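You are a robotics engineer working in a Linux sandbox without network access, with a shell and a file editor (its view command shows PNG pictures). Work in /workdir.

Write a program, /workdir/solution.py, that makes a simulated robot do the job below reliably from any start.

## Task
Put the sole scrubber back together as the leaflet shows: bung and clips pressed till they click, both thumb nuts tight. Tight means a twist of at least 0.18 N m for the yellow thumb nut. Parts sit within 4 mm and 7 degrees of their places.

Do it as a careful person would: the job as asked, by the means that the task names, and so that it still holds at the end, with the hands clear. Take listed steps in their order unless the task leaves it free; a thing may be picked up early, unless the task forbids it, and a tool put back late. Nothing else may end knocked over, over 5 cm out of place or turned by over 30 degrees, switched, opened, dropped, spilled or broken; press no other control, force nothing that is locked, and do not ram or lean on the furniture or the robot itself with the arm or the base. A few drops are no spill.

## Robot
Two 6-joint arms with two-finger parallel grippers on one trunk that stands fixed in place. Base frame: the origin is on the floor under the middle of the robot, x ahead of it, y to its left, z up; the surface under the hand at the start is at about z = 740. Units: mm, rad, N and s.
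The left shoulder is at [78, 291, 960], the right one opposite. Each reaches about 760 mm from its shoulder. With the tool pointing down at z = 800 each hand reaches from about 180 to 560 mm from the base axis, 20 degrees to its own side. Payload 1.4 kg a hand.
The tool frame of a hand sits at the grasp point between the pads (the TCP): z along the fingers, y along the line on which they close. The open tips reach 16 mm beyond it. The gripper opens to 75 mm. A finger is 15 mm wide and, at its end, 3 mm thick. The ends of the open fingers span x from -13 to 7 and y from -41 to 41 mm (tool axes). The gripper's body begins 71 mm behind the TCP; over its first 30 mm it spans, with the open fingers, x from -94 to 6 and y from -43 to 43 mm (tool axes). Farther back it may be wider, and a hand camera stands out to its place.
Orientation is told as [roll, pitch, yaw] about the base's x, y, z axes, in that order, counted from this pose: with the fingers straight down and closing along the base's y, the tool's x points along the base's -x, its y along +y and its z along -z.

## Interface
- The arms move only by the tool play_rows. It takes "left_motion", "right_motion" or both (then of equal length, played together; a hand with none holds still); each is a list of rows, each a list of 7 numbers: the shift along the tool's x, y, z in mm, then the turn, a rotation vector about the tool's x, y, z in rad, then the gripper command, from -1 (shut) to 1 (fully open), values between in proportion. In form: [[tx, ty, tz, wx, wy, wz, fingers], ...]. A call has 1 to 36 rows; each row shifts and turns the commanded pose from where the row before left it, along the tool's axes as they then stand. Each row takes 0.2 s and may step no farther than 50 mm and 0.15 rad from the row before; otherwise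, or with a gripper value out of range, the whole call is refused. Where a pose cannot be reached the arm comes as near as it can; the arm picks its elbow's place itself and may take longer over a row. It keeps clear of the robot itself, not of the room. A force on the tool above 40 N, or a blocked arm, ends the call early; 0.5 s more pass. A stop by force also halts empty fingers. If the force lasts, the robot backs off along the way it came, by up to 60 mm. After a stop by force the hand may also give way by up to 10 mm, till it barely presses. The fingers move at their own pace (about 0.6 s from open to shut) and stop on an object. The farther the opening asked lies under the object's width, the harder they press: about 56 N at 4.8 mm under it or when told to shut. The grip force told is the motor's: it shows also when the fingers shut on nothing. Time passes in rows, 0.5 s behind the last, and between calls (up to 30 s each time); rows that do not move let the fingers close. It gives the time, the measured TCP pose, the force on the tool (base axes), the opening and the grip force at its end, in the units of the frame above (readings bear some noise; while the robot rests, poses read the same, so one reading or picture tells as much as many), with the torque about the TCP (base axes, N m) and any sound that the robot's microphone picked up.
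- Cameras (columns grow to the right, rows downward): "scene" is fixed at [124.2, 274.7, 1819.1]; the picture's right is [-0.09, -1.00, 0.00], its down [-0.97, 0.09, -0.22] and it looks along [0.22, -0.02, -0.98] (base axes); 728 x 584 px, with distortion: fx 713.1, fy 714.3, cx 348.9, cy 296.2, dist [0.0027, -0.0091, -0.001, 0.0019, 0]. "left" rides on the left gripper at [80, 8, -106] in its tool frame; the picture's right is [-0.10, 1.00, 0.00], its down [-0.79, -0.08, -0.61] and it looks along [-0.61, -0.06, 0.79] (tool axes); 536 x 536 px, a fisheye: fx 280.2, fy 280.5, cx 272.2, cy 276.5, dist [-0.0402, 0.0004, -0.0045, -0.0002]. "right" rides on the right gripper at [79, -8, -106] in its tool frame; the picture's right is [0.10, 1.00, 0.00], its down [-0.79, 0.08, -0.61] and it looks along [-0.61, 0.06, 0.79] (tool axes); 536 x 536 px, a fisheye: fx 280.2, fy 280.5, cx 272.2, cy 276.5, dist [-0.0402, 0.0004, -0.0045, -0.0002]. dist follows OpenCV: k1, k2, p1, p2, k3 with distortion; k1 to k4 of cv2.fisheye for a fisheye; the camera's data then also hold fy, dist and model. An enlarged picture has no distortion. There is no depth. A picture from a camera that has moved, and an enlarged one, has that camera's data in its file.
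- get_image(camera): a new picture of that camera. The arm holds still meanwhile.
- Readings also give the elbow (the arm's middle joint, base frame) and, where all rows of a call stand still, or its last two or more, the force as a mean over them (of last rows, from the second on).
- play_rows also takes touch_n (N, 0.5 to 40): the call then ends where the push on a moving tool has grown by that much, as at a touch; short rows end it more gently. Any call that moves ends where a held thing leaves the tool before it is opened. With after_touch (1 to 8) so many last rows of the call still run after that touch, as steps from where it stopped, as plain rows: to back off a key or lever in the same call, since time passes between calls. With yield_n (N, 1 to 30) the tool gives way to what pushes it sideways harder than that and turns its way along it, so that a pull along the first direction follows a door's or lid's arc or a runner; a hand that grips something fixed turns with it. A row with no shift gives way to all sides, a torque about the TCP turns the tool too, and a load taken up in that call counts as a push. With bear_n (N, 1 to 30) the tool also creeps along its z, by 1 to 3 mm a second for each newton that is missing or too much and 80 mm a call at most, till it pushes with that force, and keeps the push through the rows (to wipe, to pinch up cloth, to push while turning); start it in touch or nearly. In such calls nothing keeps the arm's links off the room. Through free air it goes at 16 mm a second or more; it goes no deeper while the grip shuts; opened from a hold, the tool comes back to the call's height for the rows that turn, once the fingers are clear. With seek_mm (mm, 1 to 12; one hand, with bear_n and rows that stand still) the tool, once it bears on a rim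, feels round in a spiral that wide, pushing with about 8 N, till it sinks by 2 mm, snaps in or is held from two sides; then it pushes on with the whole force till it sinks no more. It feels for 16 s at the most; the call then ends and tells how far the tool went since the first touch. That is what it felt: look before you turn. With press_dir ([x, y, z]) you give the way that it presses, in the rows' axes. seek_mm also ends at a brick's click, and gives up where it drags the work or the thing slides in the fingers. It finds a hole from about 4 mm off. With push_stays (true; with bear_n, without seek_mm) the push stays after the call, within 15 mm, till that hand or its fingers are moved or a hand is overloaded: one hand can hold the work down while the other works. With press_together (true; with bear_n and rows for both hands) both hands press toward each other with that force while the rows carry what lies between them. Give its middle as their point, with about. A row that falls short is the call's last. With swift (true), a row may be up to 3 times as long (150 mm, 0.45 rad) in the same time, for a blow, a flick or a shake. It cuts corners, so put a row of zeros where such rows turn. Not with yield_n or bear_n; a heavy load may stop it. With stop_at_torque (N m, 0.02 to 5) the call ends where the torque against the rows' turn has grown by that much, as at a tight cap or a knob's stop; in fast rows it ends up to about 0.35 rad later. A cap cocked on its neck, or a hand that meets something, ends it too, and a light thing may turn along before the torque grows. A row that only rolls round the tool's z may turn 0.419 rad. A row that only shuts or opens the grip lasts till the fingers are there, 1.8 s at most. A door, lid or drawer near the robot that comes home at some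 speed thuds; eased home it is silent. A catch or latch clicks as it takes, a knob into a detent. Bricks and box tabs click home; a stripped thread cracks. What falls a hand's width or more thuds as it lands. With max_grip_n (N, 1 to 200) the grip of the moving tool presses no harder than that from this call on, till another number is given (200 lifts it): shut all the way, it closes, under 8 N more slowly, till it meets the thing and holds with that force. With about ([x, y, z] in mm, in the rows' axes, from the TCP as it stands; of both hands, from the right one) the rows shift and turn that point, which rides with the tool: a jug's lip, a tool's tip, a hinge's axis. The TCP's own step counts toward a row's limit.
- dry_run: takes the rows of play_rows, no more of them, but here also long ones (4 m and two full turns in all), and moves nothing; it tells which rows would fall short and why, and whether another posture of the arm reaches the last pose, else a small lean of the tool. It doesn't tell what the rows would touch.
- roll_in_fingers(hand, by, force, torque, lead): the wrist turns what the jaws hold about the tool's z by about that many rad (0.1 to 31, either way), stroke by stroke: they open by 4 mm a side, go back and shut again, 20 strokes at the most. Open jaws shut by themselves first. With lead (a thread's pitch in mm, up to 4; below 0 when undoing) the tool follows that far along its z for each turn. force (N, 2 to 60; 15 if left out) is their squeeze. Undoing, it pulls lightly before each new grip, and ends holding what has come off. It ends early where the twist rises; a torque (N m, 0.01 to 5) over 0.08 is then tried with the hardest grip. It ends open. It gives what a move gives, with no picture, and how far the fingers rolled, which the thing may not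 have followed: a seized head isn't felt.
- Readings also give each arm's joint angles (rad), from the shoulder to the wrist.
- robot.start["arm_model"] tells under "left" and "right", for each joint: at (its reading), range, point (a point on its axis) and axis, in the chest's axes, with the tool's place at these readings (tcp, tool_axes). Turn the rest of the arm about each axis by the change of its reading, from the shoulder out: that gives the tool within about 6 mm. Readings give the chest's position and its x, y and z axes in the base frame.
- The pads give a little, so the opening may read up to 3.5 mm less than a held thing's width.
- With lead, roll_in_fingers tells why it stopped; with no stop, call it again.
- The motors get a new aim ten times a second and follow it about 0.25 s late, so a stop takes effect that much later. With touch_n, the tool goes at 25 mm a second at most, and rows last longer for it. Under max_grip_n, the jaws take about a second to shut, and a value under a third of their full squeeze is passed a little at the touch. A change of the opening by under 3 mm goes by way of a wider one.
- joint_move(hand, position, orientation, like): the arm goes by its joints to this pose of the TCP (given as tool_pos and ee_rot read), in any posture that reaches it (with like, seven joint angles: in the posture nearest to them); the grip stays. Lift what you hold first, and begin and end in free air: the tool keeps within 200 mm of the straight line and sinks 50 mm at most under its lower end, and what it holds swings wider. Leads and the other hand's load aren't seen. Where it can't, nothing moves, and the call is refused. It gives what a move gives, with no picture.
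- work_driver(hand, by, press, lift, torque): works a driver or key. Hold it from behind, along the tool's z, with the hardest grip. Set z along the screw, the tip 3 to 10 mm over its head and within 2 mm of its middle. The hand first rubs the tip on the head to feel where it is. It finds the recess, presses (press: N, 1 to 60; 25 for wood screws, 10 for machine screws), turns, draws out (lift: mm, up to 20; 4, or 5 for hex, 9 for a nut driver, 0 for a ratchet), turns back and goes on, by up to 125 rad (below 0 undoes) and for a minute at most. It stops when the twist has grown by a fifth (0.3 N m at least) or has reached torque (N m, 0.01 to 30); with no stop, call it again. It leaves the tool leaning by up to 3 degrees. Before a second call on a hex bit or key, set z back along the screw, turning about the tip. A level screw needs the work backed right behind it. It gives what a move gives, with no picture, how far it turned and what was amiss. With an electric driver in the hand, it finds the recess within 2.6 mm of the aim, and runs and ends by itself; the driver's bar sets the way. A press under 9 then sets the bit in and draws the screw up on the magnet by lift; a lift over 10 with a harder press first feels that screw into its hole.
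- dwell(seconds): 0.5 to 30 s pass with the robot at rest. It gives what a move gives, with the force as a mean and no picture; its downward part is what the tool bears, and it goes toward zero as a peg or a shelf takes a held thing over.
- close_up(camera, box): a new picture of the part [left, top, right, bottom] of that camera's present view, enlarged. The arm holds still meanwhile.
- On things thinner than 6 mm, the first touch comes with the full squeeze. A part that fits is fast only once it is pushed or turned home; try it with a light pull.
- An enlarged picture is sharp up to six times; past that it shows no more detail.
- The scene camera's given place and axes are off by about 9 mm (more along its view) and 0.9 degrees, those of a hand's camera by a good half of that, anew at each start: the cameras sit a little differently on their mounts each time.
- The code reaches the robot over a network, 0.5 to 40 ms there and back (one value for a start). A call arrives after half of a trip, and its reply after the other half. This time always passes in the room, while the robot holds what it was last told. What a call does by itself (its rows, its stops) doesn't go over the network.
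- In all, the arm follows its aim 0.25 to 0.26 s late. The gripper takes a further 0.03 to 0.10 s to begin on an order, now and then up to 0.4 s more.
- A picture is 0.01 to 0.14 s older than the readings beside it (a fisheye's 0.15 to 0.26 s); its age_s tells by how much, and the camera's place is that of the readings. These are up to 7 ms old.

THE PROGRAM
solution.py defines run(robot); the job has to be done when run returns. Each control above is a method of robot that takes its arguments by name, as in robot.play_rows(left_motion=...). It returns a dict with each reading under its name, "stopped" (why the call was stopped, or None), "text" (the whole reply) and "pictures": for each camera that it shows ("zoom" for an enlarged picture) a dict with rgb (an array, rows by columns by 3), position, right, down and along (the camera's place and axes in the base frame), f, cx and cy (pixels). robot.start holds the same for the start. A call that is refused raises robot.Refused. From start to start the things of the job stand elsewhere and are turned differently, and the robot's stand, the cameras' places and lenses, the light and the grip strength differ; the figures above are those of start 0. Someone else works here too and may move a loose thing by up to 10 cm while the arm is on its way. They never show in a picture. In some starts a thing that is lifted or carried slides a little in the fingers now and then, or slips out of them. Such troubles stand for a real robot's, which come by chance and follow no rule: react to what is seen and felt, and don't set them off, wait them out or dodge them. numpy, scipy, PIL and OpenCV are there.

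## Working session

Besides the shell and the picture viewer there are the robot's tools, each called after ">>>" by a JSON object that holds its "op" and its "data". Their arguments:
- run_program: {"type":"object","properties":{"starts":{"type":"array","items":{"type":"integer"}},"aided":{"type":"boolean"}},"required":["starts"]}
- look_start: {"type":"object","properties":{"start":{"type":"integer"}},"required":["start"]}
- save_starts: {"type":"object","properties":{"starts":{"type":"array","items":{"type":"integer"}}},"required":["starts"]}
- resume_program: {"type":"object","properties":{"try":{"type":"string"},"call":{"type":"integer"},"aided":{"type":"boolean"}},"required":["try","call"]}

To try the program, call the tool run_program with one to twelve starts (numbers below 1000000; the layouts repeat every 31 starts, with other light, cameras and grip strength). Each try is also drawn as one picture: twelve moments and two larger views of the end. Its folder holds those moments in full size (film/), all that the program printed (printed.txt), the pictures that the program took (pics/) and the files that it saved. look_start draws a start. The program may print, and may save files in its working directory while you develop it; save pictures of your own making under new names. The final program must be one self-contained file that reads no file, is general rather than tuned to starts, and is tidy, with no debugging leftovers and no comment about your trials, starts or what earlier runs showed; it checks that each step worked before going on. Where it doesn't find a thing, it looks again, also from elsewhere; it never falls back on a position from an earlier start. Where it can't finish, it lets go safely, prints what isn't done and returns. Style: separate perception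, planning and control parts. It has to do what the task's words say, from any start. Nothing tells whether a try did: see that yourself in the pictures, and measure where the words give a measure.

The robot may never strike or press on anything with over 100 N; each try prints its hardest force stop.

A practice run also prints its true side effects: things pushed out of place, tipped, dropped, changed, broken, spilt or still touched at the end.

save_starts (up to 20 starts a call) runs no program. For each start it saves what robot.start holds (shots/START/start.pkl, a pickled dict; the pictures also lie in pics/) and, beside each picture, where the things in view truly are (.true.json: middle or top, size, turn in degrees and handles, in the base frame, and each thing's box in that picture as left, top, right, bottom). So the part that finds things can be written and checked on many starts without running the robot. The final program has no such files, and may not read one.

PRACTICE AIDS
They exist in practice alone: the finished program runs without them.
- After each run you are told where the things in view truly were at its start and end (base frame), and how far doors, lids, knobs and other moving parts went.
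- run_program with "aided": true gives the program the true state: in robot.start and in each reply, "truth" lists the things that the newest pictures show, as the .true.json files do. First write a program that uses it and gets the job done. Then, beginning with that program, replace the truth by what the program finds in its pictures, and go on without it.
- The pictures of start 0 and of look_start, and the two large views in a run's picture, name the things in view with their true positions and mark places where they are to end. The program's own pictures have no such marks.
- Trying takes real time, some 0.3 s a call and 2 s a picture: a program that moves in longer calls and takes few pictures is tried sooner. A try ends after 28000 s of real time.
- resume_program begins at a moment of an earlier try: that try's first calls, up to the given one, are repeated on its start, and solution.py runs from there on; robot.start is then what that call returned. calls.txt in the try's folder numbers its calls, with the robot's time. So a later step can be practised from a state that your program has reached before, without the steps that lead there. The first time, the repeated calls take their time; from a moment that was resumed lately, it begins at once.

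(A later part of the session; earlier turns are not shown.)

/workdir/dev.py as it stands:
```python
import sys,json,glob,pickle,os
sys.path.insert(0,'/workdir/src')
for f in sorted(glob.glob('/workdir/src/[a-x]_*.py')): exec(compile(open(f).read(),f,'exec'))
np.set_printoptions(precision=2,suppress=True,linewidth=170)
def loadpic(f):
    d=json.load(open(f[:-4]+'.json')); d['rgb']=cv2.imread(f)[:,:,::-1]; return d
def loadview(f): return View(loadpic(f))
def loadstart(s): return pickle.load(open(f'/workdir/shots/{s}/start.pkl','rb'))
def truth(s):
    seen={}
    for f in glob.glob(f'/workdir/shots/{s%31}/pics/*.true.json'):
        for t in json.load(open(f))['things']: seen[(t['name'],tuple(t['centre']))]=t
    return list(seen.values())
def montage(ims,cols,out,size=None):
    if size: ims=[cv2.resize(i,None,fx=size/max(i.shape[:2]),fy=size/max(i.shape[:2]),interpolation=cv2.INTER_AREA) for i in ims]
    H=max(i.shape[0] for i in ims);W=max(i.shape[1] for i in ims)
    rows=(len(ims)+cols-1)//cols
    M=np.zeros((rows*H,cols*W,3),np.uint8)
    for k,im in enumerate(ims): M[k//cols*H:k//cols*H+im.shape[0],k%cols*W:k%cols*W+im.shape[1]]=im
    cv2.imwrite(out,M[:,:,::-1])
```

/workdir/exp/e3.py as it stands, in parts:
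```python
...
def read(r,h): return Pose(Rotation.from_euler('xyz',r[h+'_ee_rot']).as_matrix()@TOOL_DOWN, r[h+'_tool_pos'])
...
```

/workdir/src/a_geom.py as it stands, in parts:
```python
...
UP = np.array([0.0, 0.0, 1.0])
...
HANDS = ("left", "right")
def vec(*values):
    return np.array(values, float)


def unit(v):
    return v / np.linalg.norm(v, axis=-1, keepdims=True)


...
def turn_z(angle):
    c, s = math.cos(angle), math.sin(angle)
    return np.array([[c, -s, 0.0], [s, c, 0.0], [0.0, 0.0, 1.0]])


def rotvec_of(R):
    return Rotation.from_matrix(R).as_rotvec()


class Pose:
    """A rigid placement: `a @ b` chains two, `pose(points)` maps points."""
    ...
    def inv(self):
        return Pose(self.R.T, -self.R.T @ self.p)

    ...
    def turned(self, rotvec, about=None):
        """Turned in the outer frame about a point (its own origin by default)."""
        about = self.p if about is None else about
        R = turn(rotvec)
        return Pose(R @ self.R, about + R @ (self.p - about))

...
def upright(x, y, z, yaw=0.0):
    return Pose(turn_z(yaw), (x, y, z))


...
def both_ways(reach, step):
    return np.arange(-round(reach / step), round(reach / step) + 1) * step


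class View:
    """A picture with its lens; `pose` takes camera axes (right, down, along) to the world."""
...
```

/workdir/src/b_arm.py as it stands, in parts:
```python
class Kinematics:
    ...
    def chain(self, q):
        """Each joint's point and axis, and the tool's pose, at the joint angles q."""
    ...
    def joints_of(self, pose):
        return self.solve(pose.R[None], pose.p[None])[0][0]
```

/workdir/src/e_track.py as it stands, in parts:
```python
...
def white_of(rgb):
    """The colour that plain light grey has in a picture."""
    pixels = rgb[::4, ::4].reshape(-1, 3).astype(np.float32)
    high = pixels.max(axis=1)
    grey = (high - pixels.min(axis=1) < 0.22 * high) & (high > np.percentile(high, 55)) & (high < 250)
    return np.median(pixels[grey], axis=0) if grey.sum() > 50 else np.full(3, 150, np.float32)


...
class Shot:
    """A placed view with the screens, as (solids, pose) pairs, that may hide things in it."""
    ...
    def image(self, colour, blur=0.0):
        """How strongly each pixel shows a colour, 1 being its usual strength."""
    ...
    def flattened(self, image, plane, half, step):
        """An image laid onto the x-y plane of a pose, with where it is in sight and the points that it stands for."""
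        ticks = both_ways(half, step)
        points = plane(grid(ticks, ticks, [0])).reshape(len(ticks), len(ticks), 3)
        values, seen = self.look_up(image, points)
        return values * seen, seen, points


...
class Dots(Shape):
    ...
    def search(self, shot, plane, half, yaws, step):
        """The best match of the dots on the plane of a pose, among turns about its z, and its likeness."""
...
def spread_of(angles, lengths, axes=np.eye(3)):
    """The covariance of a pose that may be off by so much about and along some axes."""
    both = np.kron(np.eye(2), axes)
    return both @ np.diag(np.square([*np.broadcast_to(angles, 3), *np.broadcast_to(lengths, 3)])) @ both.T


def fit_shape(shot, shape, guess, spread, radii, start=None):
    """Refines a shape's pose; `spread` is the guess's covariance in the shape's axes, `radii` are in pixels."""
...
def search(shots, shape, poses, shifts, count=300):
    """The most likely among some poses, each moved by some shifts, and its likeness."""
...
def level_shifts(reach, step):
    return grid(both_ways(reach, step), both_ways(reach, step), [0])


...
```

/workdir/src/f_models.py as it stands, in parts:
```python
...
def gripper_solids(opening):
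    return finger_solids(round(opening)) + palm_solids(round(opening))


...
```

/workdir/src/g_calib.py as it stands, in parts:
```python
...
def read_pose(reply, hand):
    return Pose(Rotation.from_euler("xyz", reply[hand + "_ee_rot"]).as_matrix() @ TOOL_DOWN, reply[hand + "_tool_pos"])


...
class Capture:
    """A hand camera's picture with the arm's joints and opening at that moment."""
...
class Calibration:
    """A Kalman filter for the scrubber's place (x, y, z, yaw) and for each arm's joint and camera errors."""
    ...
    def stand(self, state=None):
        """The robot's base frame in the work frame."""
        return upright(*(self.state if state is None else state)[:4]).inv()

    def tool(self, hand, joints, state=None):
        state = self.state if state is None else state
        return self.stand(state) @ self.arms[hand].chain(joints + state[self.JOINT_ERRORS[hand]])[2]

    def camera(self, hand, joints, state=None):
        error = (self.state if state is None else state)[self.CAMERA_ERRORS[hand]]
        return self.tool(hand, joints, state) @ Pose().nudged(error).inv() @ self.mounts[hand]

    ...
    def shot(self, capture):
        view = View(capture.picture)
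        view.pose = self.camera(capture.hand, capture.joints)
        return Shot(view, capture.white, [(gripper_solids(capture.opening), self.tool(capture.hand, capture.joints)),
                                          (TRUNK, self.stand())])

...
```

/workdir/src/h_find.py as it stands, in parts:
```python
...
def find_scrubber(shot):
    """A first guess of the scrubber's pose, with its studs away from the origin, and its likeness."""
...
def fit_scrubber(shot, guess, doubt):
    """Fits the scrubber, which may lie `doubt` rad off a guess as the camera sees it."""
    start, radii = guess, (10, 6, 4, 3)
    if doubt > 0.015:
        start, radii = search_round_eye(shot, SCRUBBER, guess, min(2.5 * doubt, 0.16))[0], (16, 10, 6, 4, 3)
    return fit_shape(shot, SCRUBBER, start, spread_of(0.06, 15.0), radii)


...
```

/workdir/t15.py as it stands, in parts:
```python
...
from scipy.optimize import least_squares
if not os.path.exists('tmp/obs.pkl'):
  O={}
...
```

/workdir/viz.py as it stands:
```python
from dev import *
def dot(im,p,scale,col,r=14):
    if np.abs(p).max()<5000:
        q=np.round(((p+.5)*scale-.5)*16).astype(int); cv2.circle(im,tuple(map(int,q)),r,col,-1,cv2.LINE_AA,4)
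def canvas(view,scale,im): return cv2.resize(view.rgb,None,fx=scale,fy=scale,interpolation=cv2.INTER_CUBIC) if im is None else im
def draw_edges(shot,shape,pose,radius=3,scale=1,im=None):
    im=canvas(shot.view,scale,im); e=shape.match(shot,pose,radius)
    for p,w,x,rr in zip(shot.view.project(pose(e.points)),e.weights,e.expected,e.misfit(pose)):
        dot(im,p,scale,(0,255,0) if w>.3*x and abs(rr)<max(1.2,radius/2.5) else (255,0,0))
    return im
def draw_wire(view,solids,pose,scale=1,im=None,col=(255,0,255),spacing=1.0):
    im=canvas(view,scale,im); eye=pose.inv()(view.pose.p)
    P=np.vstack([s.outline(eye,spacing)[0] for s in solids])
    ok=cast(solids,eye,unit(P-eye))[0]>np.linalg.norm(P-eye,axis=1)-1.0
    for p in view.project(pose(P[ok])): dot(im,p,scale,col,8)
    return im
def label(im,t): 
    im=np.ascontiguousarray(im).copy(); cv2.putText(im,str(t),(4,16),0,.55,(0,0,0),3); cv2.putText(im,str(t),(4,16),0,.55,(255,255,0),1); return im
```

```bash
cd /workdir && cat > t16.py <<'E'
from t14 import *
O=pickle.load(open('tmp/obs.pkl','rb'))
# linear analysis about a converged offset fit
def rows(s):
    o=O[s]; cal=Calibration(o['start']); x=o['state'].copy(); out=[]
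    for h,q,d,R,p,cov in o['obs']:
        k=cal.arms[h]; P=Pose(R,p); e0=(cal.camera(h,q,x)@P).twist
        J=np.stack([((cal.camera(h,q,x+st)@P).twist-e0)/1e-4 for st in np.eye(28)*1e-4],1); Jq=J[:,cal.JOINT_ERRORS[h]]
        pts,ax,TT=k.chain(q)
        com=[(pts[1]+pts[2])/2,pts[2],(pts[2]+pts[3])/2,pts[3],pts[4],TT(vec(-44,0,-110))]; m=[.5,.5,.5,.35,.35,.9]; own=[1,1,2,2,3,5]
        M=np.array([sum(mm*np.cross(c-pts[j],-UP*9.81e-3) for c,mm,oo in zip(com,m,own) if oo>=j) for j in range(6)]); tau=np.sum(M*ax,1)
        S=cal.stand(x); W=S(pts); A=ax@S.R.T; Mw=M@S.R.T
        def rot(j,w): return np.r_[w,np.cross(w,-W[j])]
        cam=cal.camera(h,q,x)
        F=dict(dir=Jq*d,tau=Jq*tau,stau=Jq*np.tanh(tau/.08),gain=Jq*(q-np.r_[0,.8,1.5,1,1.57,0]),scale=np.r_[0,0,0,-cam.p][:,None],
          flex=np.stack([rot(j,Mw[j]-tau[j]*A[j]) for j in range(6)],1),
          link=np.stack([np.r_[0,0,0,(W[j+1]-W[j])] for j in (1,2,3)]+[np.r_[0,0,0,S(TT.p)-W[4]]],1),
          sin=np.hstack([Jq*np.sin(q),Jq*np.cos(q)]),sin2=np.hstack([Jq*np.sin(2*q),Jq*np.cos(2*q)]),
          foot=np.stack([rot(0,np.eye(3)[0]),rot(0,np.eye(3)[1])]+[np.r_[0,0,0,e*100] for e in np.eye(3)],1),
          axis=np.stack([rot(j,u) for j in range(1,6) for u in (unit(np.cross(A[j],A[j-1] if j in(1,4,5) else W[j]-W[j-1])),np.cross(A[j],unit(np.cross(A[j],A[j-1] if j in(1,4,5) else W[j]-W[j-1]))))],1))
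        t=cal.tool(h,q,x).p; Tt=np.eye(6); Tt[:3,:3]*=57.3; Tt[3:,:3]=np.cross(np.eye(3),t).T
        out.append((h,e0,J,F,np.linalg.inv(np.linalg.cholesky(cov+spread_of(.0015,.3))),Tt))
    return x,out,cal
D={s:rows(s) for s in O}
def fit(common,each,fing=True,pe=.01):
    F0=D[4][1][0][3]; nc=sum(F0[k].shape[1] for k in common); ne=sum(F0[k].shape[1] for k in each); per=28+2*ne; N=nc+4*per
    A=[];b=[];raw=[]
    def prior(i,Wm,val):
        r=np.zeros((len(val),N)); r[:,i:i+len(val)]=Wm; A.append(r); b.append(Wm@val)
    if nc: prior(0,np.eye(nc)/.05,np.zeros(nc))
    for n,s in enumerate(O):
        x,out,cal=D[s]; o=nc+n*per
        for h,e,J,F,Wt,Tt in out:
            r=np.zeros((6,N)); r[:,o:o+28]=J
            if nc: r[:,:nc]=np.hstack([F[k] for k in common])
            a=HANDS.index(h)
            if ne: r[:,o+28+a*ne:o+28+(a+1)*ne]=np.hstack([F[k] for k in each])
            A.append(Wt@r); b.append(-Wt@e); raw.append((r,e,Tt))
        prior(o+2,np.eye(1)/3,np.array([808-x[2]])); prior(o,np.eye(2)/100,np.zeros(2))
        if ne: prior(o+28,np.eye(2*ne)/pe,np.zeros(2*ne))
        for h in HANDS:
            prior(o+cal.JOINT_ERRORS[h].start,np.eye(6)/.025,-x[cal.JOINT_ERRORS[h]]); m=x[cal.CAMERA_ERRORS[h]]
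            if fing: prior(o+cal.CAMERA_ERRORS[h].start,np.linalg.inv(np.linalg.cholesky(O[s]['F'][h][1]+spread_of(.002,.5))),O[s]['F'][h][0]-m)
            else: prior(o+cal.CAMERA_ERRORS[h].start,np.diag(1/np.r_[[.01]*3,[7]*3]),-m)
    A=np.vstack(A); b=np.concatenate(b); y=np.linalg.lstsq(A,b,rcond=None)[0]; R=np.array([Tt@(r@y+e) for r,e,Tt in raw])
    print(common,each,'cost',round(((A@y-b)**2).sum()),'rms',np.sqrt((R**2).mean(0)),'z',[(D[s][0][2]+y[nc+n*per+2]).round(1) for n,s in enumerate(O)]); 
    if nc: print('     common',np.degrees(y[:nc]))
    return y
fit([],[]); fit(['dir'],[])
for k in ('scale','tau','stau','gain','flex','link','foot','axis'): fit(['dir',k],[])
for k in ('tau','gain','link','foot','axis','sin','sin2'): fit(['dir','scale','tau'],[k])
E
time python3 t16.py
```

```text
[] [] cost 2572 rms [0.41 0.26 0.16 1.13 1.08 1.26] z [np.float64(814.0), np.float64(811.7), np.float64(811.3), np.float64(811.9)]
['dir'] [] cost 1420 rms [0.37 0.24 0.12 0.83 0.88 1.11] z [np.float64(813.9), np.float64(810.0), np.float64(810.0), np.float64(812.7)]
     common [-0.15 -0.05 -0.03 -0.04 -0.08 -0.04]
['dir', 'scale'] [] cost 1371 rms [0.34 0.23 0.13 0.77 0.87 1.03] z [np.float64(813.1), np.float64(808.1), np.float64(808.2), np.float64(811.1)]
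     common [-0.14 -0.05 -0.03 -0.04 -0.07 -0.05  0.3 ]
['dir', 'tau'] [] cost 1041 rms [0.3  0.23 0.12 0.78 0.8  0.97] z [np.float64(813.1), np.float64(810.2), np.float64(810.6), np.float64(811.6)]
     common [-0.14 -0.05 -0.02 -0.   -0.07 -0.05  0.    0.09  0.02  0.62  1.44  0.  ]
['dir', 'stau'] [] cost 1249 rms [0.34 0.23 0.13 0.8  0.83 1.09] z [np.float64(812.5), np.float64(809.7), np.float64(808.4), np.float64(810.7)]
     common [-0.15 -0.04 -0.02 -0.04 -0.07 -0.04  0.    0.42 -0.22  0.38  0.02  0.28]
['dir', 'gain'] [] cost 1070 rms [0.3  0.24 0.13 0.8  0.84 0.93] z [np.float64(814.8), np.float64(811.1), np.float64(812.4), np.float64(812.6)]
     common [-0.14 -0.05 -0.02 -0.   -0.07 -0.05  0.03  0.05 -0.53 -0.92 -0.61 -0.01]
['dir', 'flex'] [] cost 1054 rms [0.3  0.23 0.12 0.81 0.77 0.96] z [np.float64(813.9), np.float64(810.9), np.float64(811.2), np.float64(812.3)]
     common [-0.14 -0.05 -0.02 -0.01 -0.07 -0.06  0.1  -2.12 -0.42  1.33  0.56  4.45]
['dir', 'link'] [] cost 1055 rms [0.33 0.23 0.12 0.72 0.9  1.  ] z [np.float64(815.1), np.float64(811.1), np.float64(811.4), np.float64(813.5)]
     common [-0.14 -0.05 -0.02 -0.   -0.08 -0.06 -0.26 -0.5  -2.41 -1.29]
['dir', 'foot'] [] cost 1072 rms [0.25 0.2  0.11 0.69 0.61 0.93] z [np.float64(810.0), np.float64(806.9), np.float64(807.0), np.float64(809.8)]
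     common [-0.14 -0.04 -0.02 -0.04 -0.08 -0.05  0.97  0.22 -0.   -0.01 -2.58]
['dir', 'axis'] [] cost 1332 rms [0.33 0.22 0.12 0.75 0.81 1.08] z [np.float64(813.0), np.float64(809.6), np.float64(809.5), np.float64(812.4)]
     common [-0.14 -0.05 -0.03 -0.04 -0.07 -0.03 -0.22  0.95 -0.06 -0.18  0.02 -0.12  0.19  0.48 -0.24 -0.89]
['dir', 'scale', 'tau'] ['tau'] cost 937 rms [0.27 0.22 0.12 0.75 0.74 0.94] z [np.float64(812.9), np.float64(809.2), np.float64(809.6), np.float64(809.7)]
     common [-0.14 -0.05 -0.02 -0.   -0.06 -0.05  0.12 -0.    0.09  0.04  0.6   1.44  0.01]
['dir', 'scale', 'tau'] ['gain'] cost 900 rms [0.25 0.22 0.12 0.73 0.71 0.86] z [np.float64(813.1), np.float64(807.3), np.float64(809.1), np.float64(808.9)]
     common [-0.14 -0.05 -0.02 -0.   -0.06 -0.05  0.11  0.    0.03  0.11  0.66  1.45  0.01]
['dir', 'scale', 'tau'] ['link'] cost 943 rms [0.27 0.23 0.12 0.74 0.77 0.86] z [np.float64(813.2), np.float64(807.9), np.float64(810.4), np.float64(811.3)]
     common [-0.14 -0.05 -0.02 -0.   -0.06 -0.06  0.05  0.    0.07  0.06  0.52  1.19  0.01]
['dir', 'scale', 'tau'] ['foot'] cost 699 rms [0.2  0.16 0.1  0.56 0.56 0.79] z [np.float64(811.4), np.float64(809.8), np.float64(809.0), np.float64(811.3)]
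     common [-0.14 -0.04 -0.01 -0.01 -0.07 -0.05  0.07  0.    0.05 -0.    0.69  1.74 -0.05]
['dir', 'scale', 'tau'] ['axis'] cost 887 rms [0.26 0.2  0.11 0.7  0.67 0.93] z [np.float64(812.4), np.float64(811.2), np.float64(811.0), np.float64(810.5)]
     common [-0.13 -0.05 -0.02 -0.01 -0.06 -0.05  0.   -0.    0.1  -0.    0.63  1.72 -0.02]
['dir', 'scale', 'tau'] ['sin'] cost 852 rms [0.25 0.22 0.11 0.71 0.7  0.86] z [np.float64(813.3), np.float64(807.5), np.float64(808.7), np.float64(809.5)]
     common [-0.14 -0.05 -0.01 -0.   -0.06 -0.05  0.11  0.    0.03  0.11  0.68  1.25  0.01]
['dir', 'scale', 'tau'] ['sin2'] cost 788 rms [0.24 0.21 0.11 0.71 0.67 0.86] z [np.float64(813.3), np.float64(807.3), np.float64(808.4), np.float64(809.4)]
     common [-0.14 -0.05 -0.01 -0.   -0.06 -0.04  0.13  0.   -0.02  0.18  0.69  0.35  0.  ]
real	0m1.880s
user	0m2.244s
sys	0m0.072s
```

```bash
cd /workdir && cat > t17.py <<'E'
from viz import *
out={}; T=[]; H=[]
for s in range(31):
    d=loadstart(s); cal=Calibration(d); v=View(d['pictures']['scene']); v.pose=cal.stand()@v.pose
    sh=Shot(v,white_of(v.rgb),[(gripper_solids(75),cal.stand()@read_pose(d,h)) for h in HANDS])
    v2=v.pose
    best=(Pose(),-1)
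    for c in ((450,0),(400,350),(400,-300)):
        vv=View(d['pictures']['scene']); 
    cands=[]
    import types
    vals,seen,pts=sh.flattened(sh.image(TEAL,1),upright(400,0,-15),600,20); b=cv2.GaussianBlur(vals,(0,0),3); i=np.unravel_index(b.argmax(),b.shape); x,y,_=pts[i]
    poses=[upright(x,y,0,math.atan2(y,x)-math.pi/2+yaw) for yaw in both_ways(1.4,.14)]
    pose,_=search([sh],SCRUBBER,poses,level_shifts(96,12),400); pose,sc=search([sh],SCRUBBER,[pose.turned(UP*yaw) for yaw in both_ways(.1,.05)],level_shifts(12,4),900)
    f=fit_shape(sh,SCRUBBER,pose,spread_of(.05,15.),(10,6,4,3,3)); tilt=np.degrees(rotvec_of(turn_z(-f.pose.yaw)@f.pose.R))[:2]
    line=f'{s} {sc:.2f} {f.share:.2f} {f.amount:.0f} {f.pose.p.round()} {math.degrees(f.pose.yaw):.0f} {tilt}'
    if f.share>.75: T.append(np.r_[tilt,f.pose.p[2]])
    bestp=(sc*f.share,pose)
    for h in HANDS:
        c=Capture(h,cal.arms[h].joints_of(read_pose(d,h)),75,d['pictures'][h],white_of(d['pictures'][h]['rgb'])); s2=cal.shot(c); p,sc=find_scrubber(s2); g=fit_scrubber(s2,p,.03)
        line+=f' | {sc:.2f} {g.share:.2f} {p.p[:2].round()} {math.degrees(p.yaw):.0f}'
        if g.share>.85 and g.amount>150: H.append(np.degrees(rotvec_of(turn_z(-g.pose.yaw)@g.pose.R))[:2])
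        if bestp[0]<.45: bestp=max(bestp,(sc*g.share*.6,p),key=lambda a:a[0])
    print(line); out[s]=(*bestp[1].p[:2],bestp[1].yaw)
print(np.mean(T,0),np.std(T,0),len(T),np.mean(H,0),np.std(H,0),len(H)); pickle.dump(out,open('tmp/bases.pkl','wb'))
E
time python3 t17.py
```

```text
0 0.85 0.90 164 [456. 191.  -0.] -89 [-0.82 -0.51] | 0.75 0.95 [468. 176.] -90 | 0.67 0.31 [544. 276.] -4
1 0.47 0.03 6 [305. -45.  -1.] -25 [-0.1  -0.17] | 0.87 0.97 [376.  47.] -93 | 0.85 0.97 [351.  50.] -88
2 0.59 0.13 20 [457. 418.   2.] -130 [0.02 0.12] | 0.91 0.96 [358. 447.] -42 | -1.00 0.00 [0. 0.] 0
3 0.69 0.84 177 [476.  37.  12.] -90 [0.51 0.36] | 0.79 0.94 [476.  37.] -83 | 0.78 0.90 [487.  52.] -87
4 0.87 0.93 156 [398.  49.  -2.] -90 [-1.03 -0.09] | 0.86 0.90 [408.  50.] -90 | 0.87 0.97 [407.  30.] -88
5 0.85 0.82 96 [471. 201.  -3.] -90 [-0.41  0.25] | 0.87 0.98 [467. 205.] -94 | 0.85 0.92 [464. 189.] -94
6 0.89 0.96 236 [477. 321.   7.] -90 [0.45 1.03] | 0.83 0.99 [474. 294.] -91 | 0.48 0.16 [512. 178.] -106
7 0.63 0.50 104 [527. 166.  -2.] -91 [ 0.02 -0.3 ] | 0.83 0.89 [505. 177.] -92 | 0.67 0.09 [532. 131.] -139
8 0.89 0.97 202 [467. -15.   5.] -90 [-0.22  0.06] | 0.86 0.90 [456. -21.] -91 | 0.84 0.96 [457.  -9.] -86
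9 0.75 0.77 93 [414.  61.   5.] -89 [-0.12  0.4 ] | 0.90 0.96 [420.  35.] -91 | 0.89 0.96 [413.  50.] -91
10 0.88 0.98 244 [524.  84.   7.] -91 [ 0.07 -0.24] | 0.82 0.68 [539.  67.] -87 | 0.84 0.89 [543.  94.] -91
11 0.70 0.73 148 [474.   5.   4.] -89 [0.57 0.21] | 0.76 0.91 [486. -19.] -88 | 0.81 0.82 [435.  13.] -84
12 0.89 0.98 226 [401. 193.   3.] -90 [-1.58 -0.57] | 0.83 0.95 [423. 169.] -92 | 0.52 0.06 [458. 136.] -97
13 0.77 0.61 89 [452. 314.   8.] -91 [ 1.39 -0.35] | 0.85 0.97 [418. 335.] -93 | -1.00 0.00 [0. 0.] 0
14 0.76 0.87 183 [521.  47.   1.] -90 [-0.3   0.21] | 0.79 0.97 [517.  28.] -88 | 0.80 0.34 [490.   1.] -89
15 0.86 0.98 242 [ 447. -307.    2.] -135 [ 0.73 -0.11] | 0.82 0.47 [ 429. -344.] -136 | 0.85 0.98 [ 439. -293.] -135
16 0.51 0.07 9 [422. 321.  -0.] -71 [-0.09 -0.02] | 0.84 0.98 [400. 324.] -89 | -1.00 0.00 [0. 0.] 0
17 0.88 0.99 265 [530. -79.  16.] -135 [ 0.64 -0.5 ] | 0.82 0.28 [516.   0.] -132 | 0.59 0.09 [506. -77.] -169
18 0.87 0.97 182 [526.  37.   8.] -90 [ 0.07 -0.24] | 0.77 0.96 [521.  28.] -91 | 0.60 0.15 [497.  25.] -70
19 0.85 0.97 213 [ 466. -114.   17.] -90 [0.56 0.19] | 0.86 0.78 [ 469. -105.] -91 | 0.90 0.97 [ 446. -108.] -87
20 0.86 0.98 211 [367. 152.  16.] -90 [0.33 0.86] | 0.90 0.95 [372. 150.] -91 | 0.47 0.01 [514.  -9.] -23
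21 0.74 0.83 142 [403. 140.  -1.] -91 [-1.    0.19] | 0.88 0.93 [423. 124.] -93 | 0.62 0.08 [428.  76.] -109
22 0.88 0.97 272 [ 467. -109.   -0.] -134 [-1.    0.18] | 0.85 0.73 [ 473. -129.] -132 | 0.86 0.96 [ 470. -126.] -135
23 0.37 0.11 19 [405. 104.   2.] -3 [0.16 0.14] | 0.85 0.95 [477. -36.] -89 | 0.81 0.78 [475. -56.] -91
24 0.72 0.89 212 [456.  96.   7.] -90 [-0.07  0.19] | 0.84 0.95 [473.  87.] -92 | 0.83 0.68 [492.  95.] -97
25 0.87 0.96 198 [509.  49.  -7.] -90 [-0.46  0.84] | 0.89 0.94 [517.  26.] -92 | 0.72 0.87 [510.  58.] -80
26 0.78 0.63 72 [ 463. -339.    4.] -135 [ 0.09 -0.04] | 0.84 0.48 [ 472. -325.] -134 | 0.85 0.97 [ 460. -338.] -138
27 0.68 0.74 94 [448. 217.  -9.] -91 [-1.42  0.51] | 0.85 0.99 [466. 200.] -87 | 0.61 0.05 [482.  92.] -127
28 0.63 0.87 164 [520. 150.  13.] -90 [0.16 0.36] | 0.83 0.93 [513. 129.] -88 | 0.82 0.70 [480. 115.] -88
29 0.90 0.96 210 [435.  99.  -8.] -89 [-0.74  0.44] | 0.88 0.97 [411.  88.] -91 | 0.85 0.98 [426.  83.] -88
30 0.71 0.73 102 [412. -53.  -3.] -89 [0.27 1.03] | 0.87 0.91 [419. -51.] -86 | 0.89 0.98 [426. -65.] -93
[-0.2   0.16  4.56] [0.63 0.43 7.1 ] 21 [-0.66 -0.17] [1.44 1.51] 33
real	0m49.207s
user	0m47.416s
sys	0m1.956s
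```

```bash
cd /workdir && python3 - <<'E'
src=open('t16.py').read(); src=src[:src.index("fit([],[])")]
src=src.replace("foot=np.stack(","tilt=np.stack([rot(0,np.eye(3)[0]),rot(0,np.eye(3)[1])],1),foot=np.stack(")
exec(src)
y=fit(['dir','tau','scale'],['foot'],pe=.03); nc=13; per=38
for n,s in enumerate(O):
    z=y[nc+n*per+28:nc+(n+1)*per].reshape(2,5); print(s,np.degrees(z[:,:2]).ravel(),(z[:,2:]*100).ravel())
fit(['dir','tau'],['tilt']); fit(['dir','tau','tilt'],[]); fit(['dir','tau','flex'],[]);fit(['dir','tau','flex'],['tilt']); fit(['dir'],['tilt']); fit(['dir'],['tilt','tau'],pe=.015); fit(['dir','tau'],['tilt','link']); fit(['dir','tau'],['tilt','sin2']); fit(['dir','tau','scale'],['tilt'],fing=False)
E
```

```text
['dir', 'tau', 'scale'] ['foot'] cost 672 rms [0.2  0.16 0.1  0.55 0.56 0.77] z [np.float64(810.3), np.float64(809.3), np.float64(808.5), np.float64(810.4)]
     common [-0.14 -0.04 -0.01 -0.01 -0.07 -0.05  0.    0.04 -0.    0.69  1.78 -0.05  0.06]
4 [ 1.52  0.09  0.49 -0.58] [-1.27  0.48 -2.34  1.27 -0.48  0.01]
8 [ 1.71 -0.16  0.05 -0.35] [-0.06 -0.3  -0.54  0.06  0.3  -0.72]
10 [ 0.37 -0.08  1.01  0.75] [-0.26 -0.45 -1.52  0.26  0.44  1.04]
21 [ 1.52 -0.01  0.5  -0.28] [-0.99 -0.1  -0.98  0.99  0.09 -1.4 ]
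['dir', 'tau'] ['tilt'] cost 705 rms [0.2  0.16 0.1  0.56 0.56 0.8 ] z [np.float64(812.4), np.float64(810.4), np.float64(809.7), np.float64(812.2)]
     common [-0.14 -0.04 -0.01 -0.01 -0.07 -0.05  0.    0.06 -0.02  0.71  1.75 -0.05]
['dir', 'tau', 'tilt'] [] cost 771 rms [0.22 0.17 0.11 0.61 0.6  0.87] z [np.float64(812.1), np.float64(809.7), np.float64(810.1), np.float64(812.0)]
     common [-0.14 -0.04 -0.02 -0.   -0.07 -0.05  0.    0.05 -0.01  0.69  1.78 -0.01  0.93  0.18]
['dir', 'tau', 'flex'] [] cost 998 rms [0.3  0.23 0.12 0.76 0.79 0.93] z [np.float64(813.4), np.float64(810.0), np.float64(811.2), np.float64(811.2)]
     common [-0.14 -0.05 -0.02 -0.   -0.07 -0.06 -0.    0.3   0.04  1.32 -1.35  0.   -0.21 -1.29 -0.48  3.91 -1.81 -0.85]
['dir', 'tau', 'flex'] ['tilt'] cost 679 rms [0.2  0.16 0.1  0.55 0.55 0.78] z [np.float64(812.6), np.float64(810.4), np.float64(810.3), np.float64(811.9)]
     common [-0.14 -0.04 -0.01 -0.01 -0.07 -0.05  0.    0.2  -0.    1.46 -1.25 -0.05 -0.15 -0.59  0.56  2.65 -1.95 -0.96]
['dir'] ['tilt'] cost 1011 rms [0.23 0.19 0.11 0.66 0.58 0.92] z [np.float64(813.5), np.float64(811.3), np.float64(810.4), np.float64(813.7)]
     common [-0.14 -0.04 -0.02 -0.05 -0.08 -0.05]
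['dir'] ['tilt', 'tau'] cost 684 rms [0.19 0.16 0.1  0.56 0.54 0.8 ] z [np.float64(813.4), np.float64(810.3), np.float64(810.5), np.float64(811.6)]
     common [-0.14 -0.04 -0.01 -0.01 -0.07 -0.06]
['dir', 'tau'] ['tilt', 'link'] cost 663 rms [0.19 0.15 0.1  0.52 0.56 0.72] z [np.float64(813.0), np.float64(809.1), np.float64(809.9), np.float64(812.5)]
     common [-0.14 -0.04 -0.01 -0.01 -0.07 -0.05 -0.    0.05  0.    0.62  1.49 -0.05]
['dir', 'tau'] ['tilt', 'sin2'] cost 569 rms [0.18 0.15 0.09 0.52 0.51 0.74] z [np.float64(812.8), np.float64(808.4), np.float64(808.7), np.float64(810.7)]
     common [-0.14 -0.04 -0.01 -0.01 -0.07 -0.05  0.   -0.    0.1   0.72  0.8  -0.04]
['dir', 'tau', 'scale'] ['tilt'] cost 672 rms [0.2  0.16 0.1  0.55 0.56 0.81] z [np.float64(813.5), np.float64(810.7), np.float64(809.9), np.float64(813.5)]
     common [-0.14 -0.04 -0.01 -0.01 -0.07 -0.05 -0.    0.05  0.02  0.46  1.12 -0.04  0.12]
```

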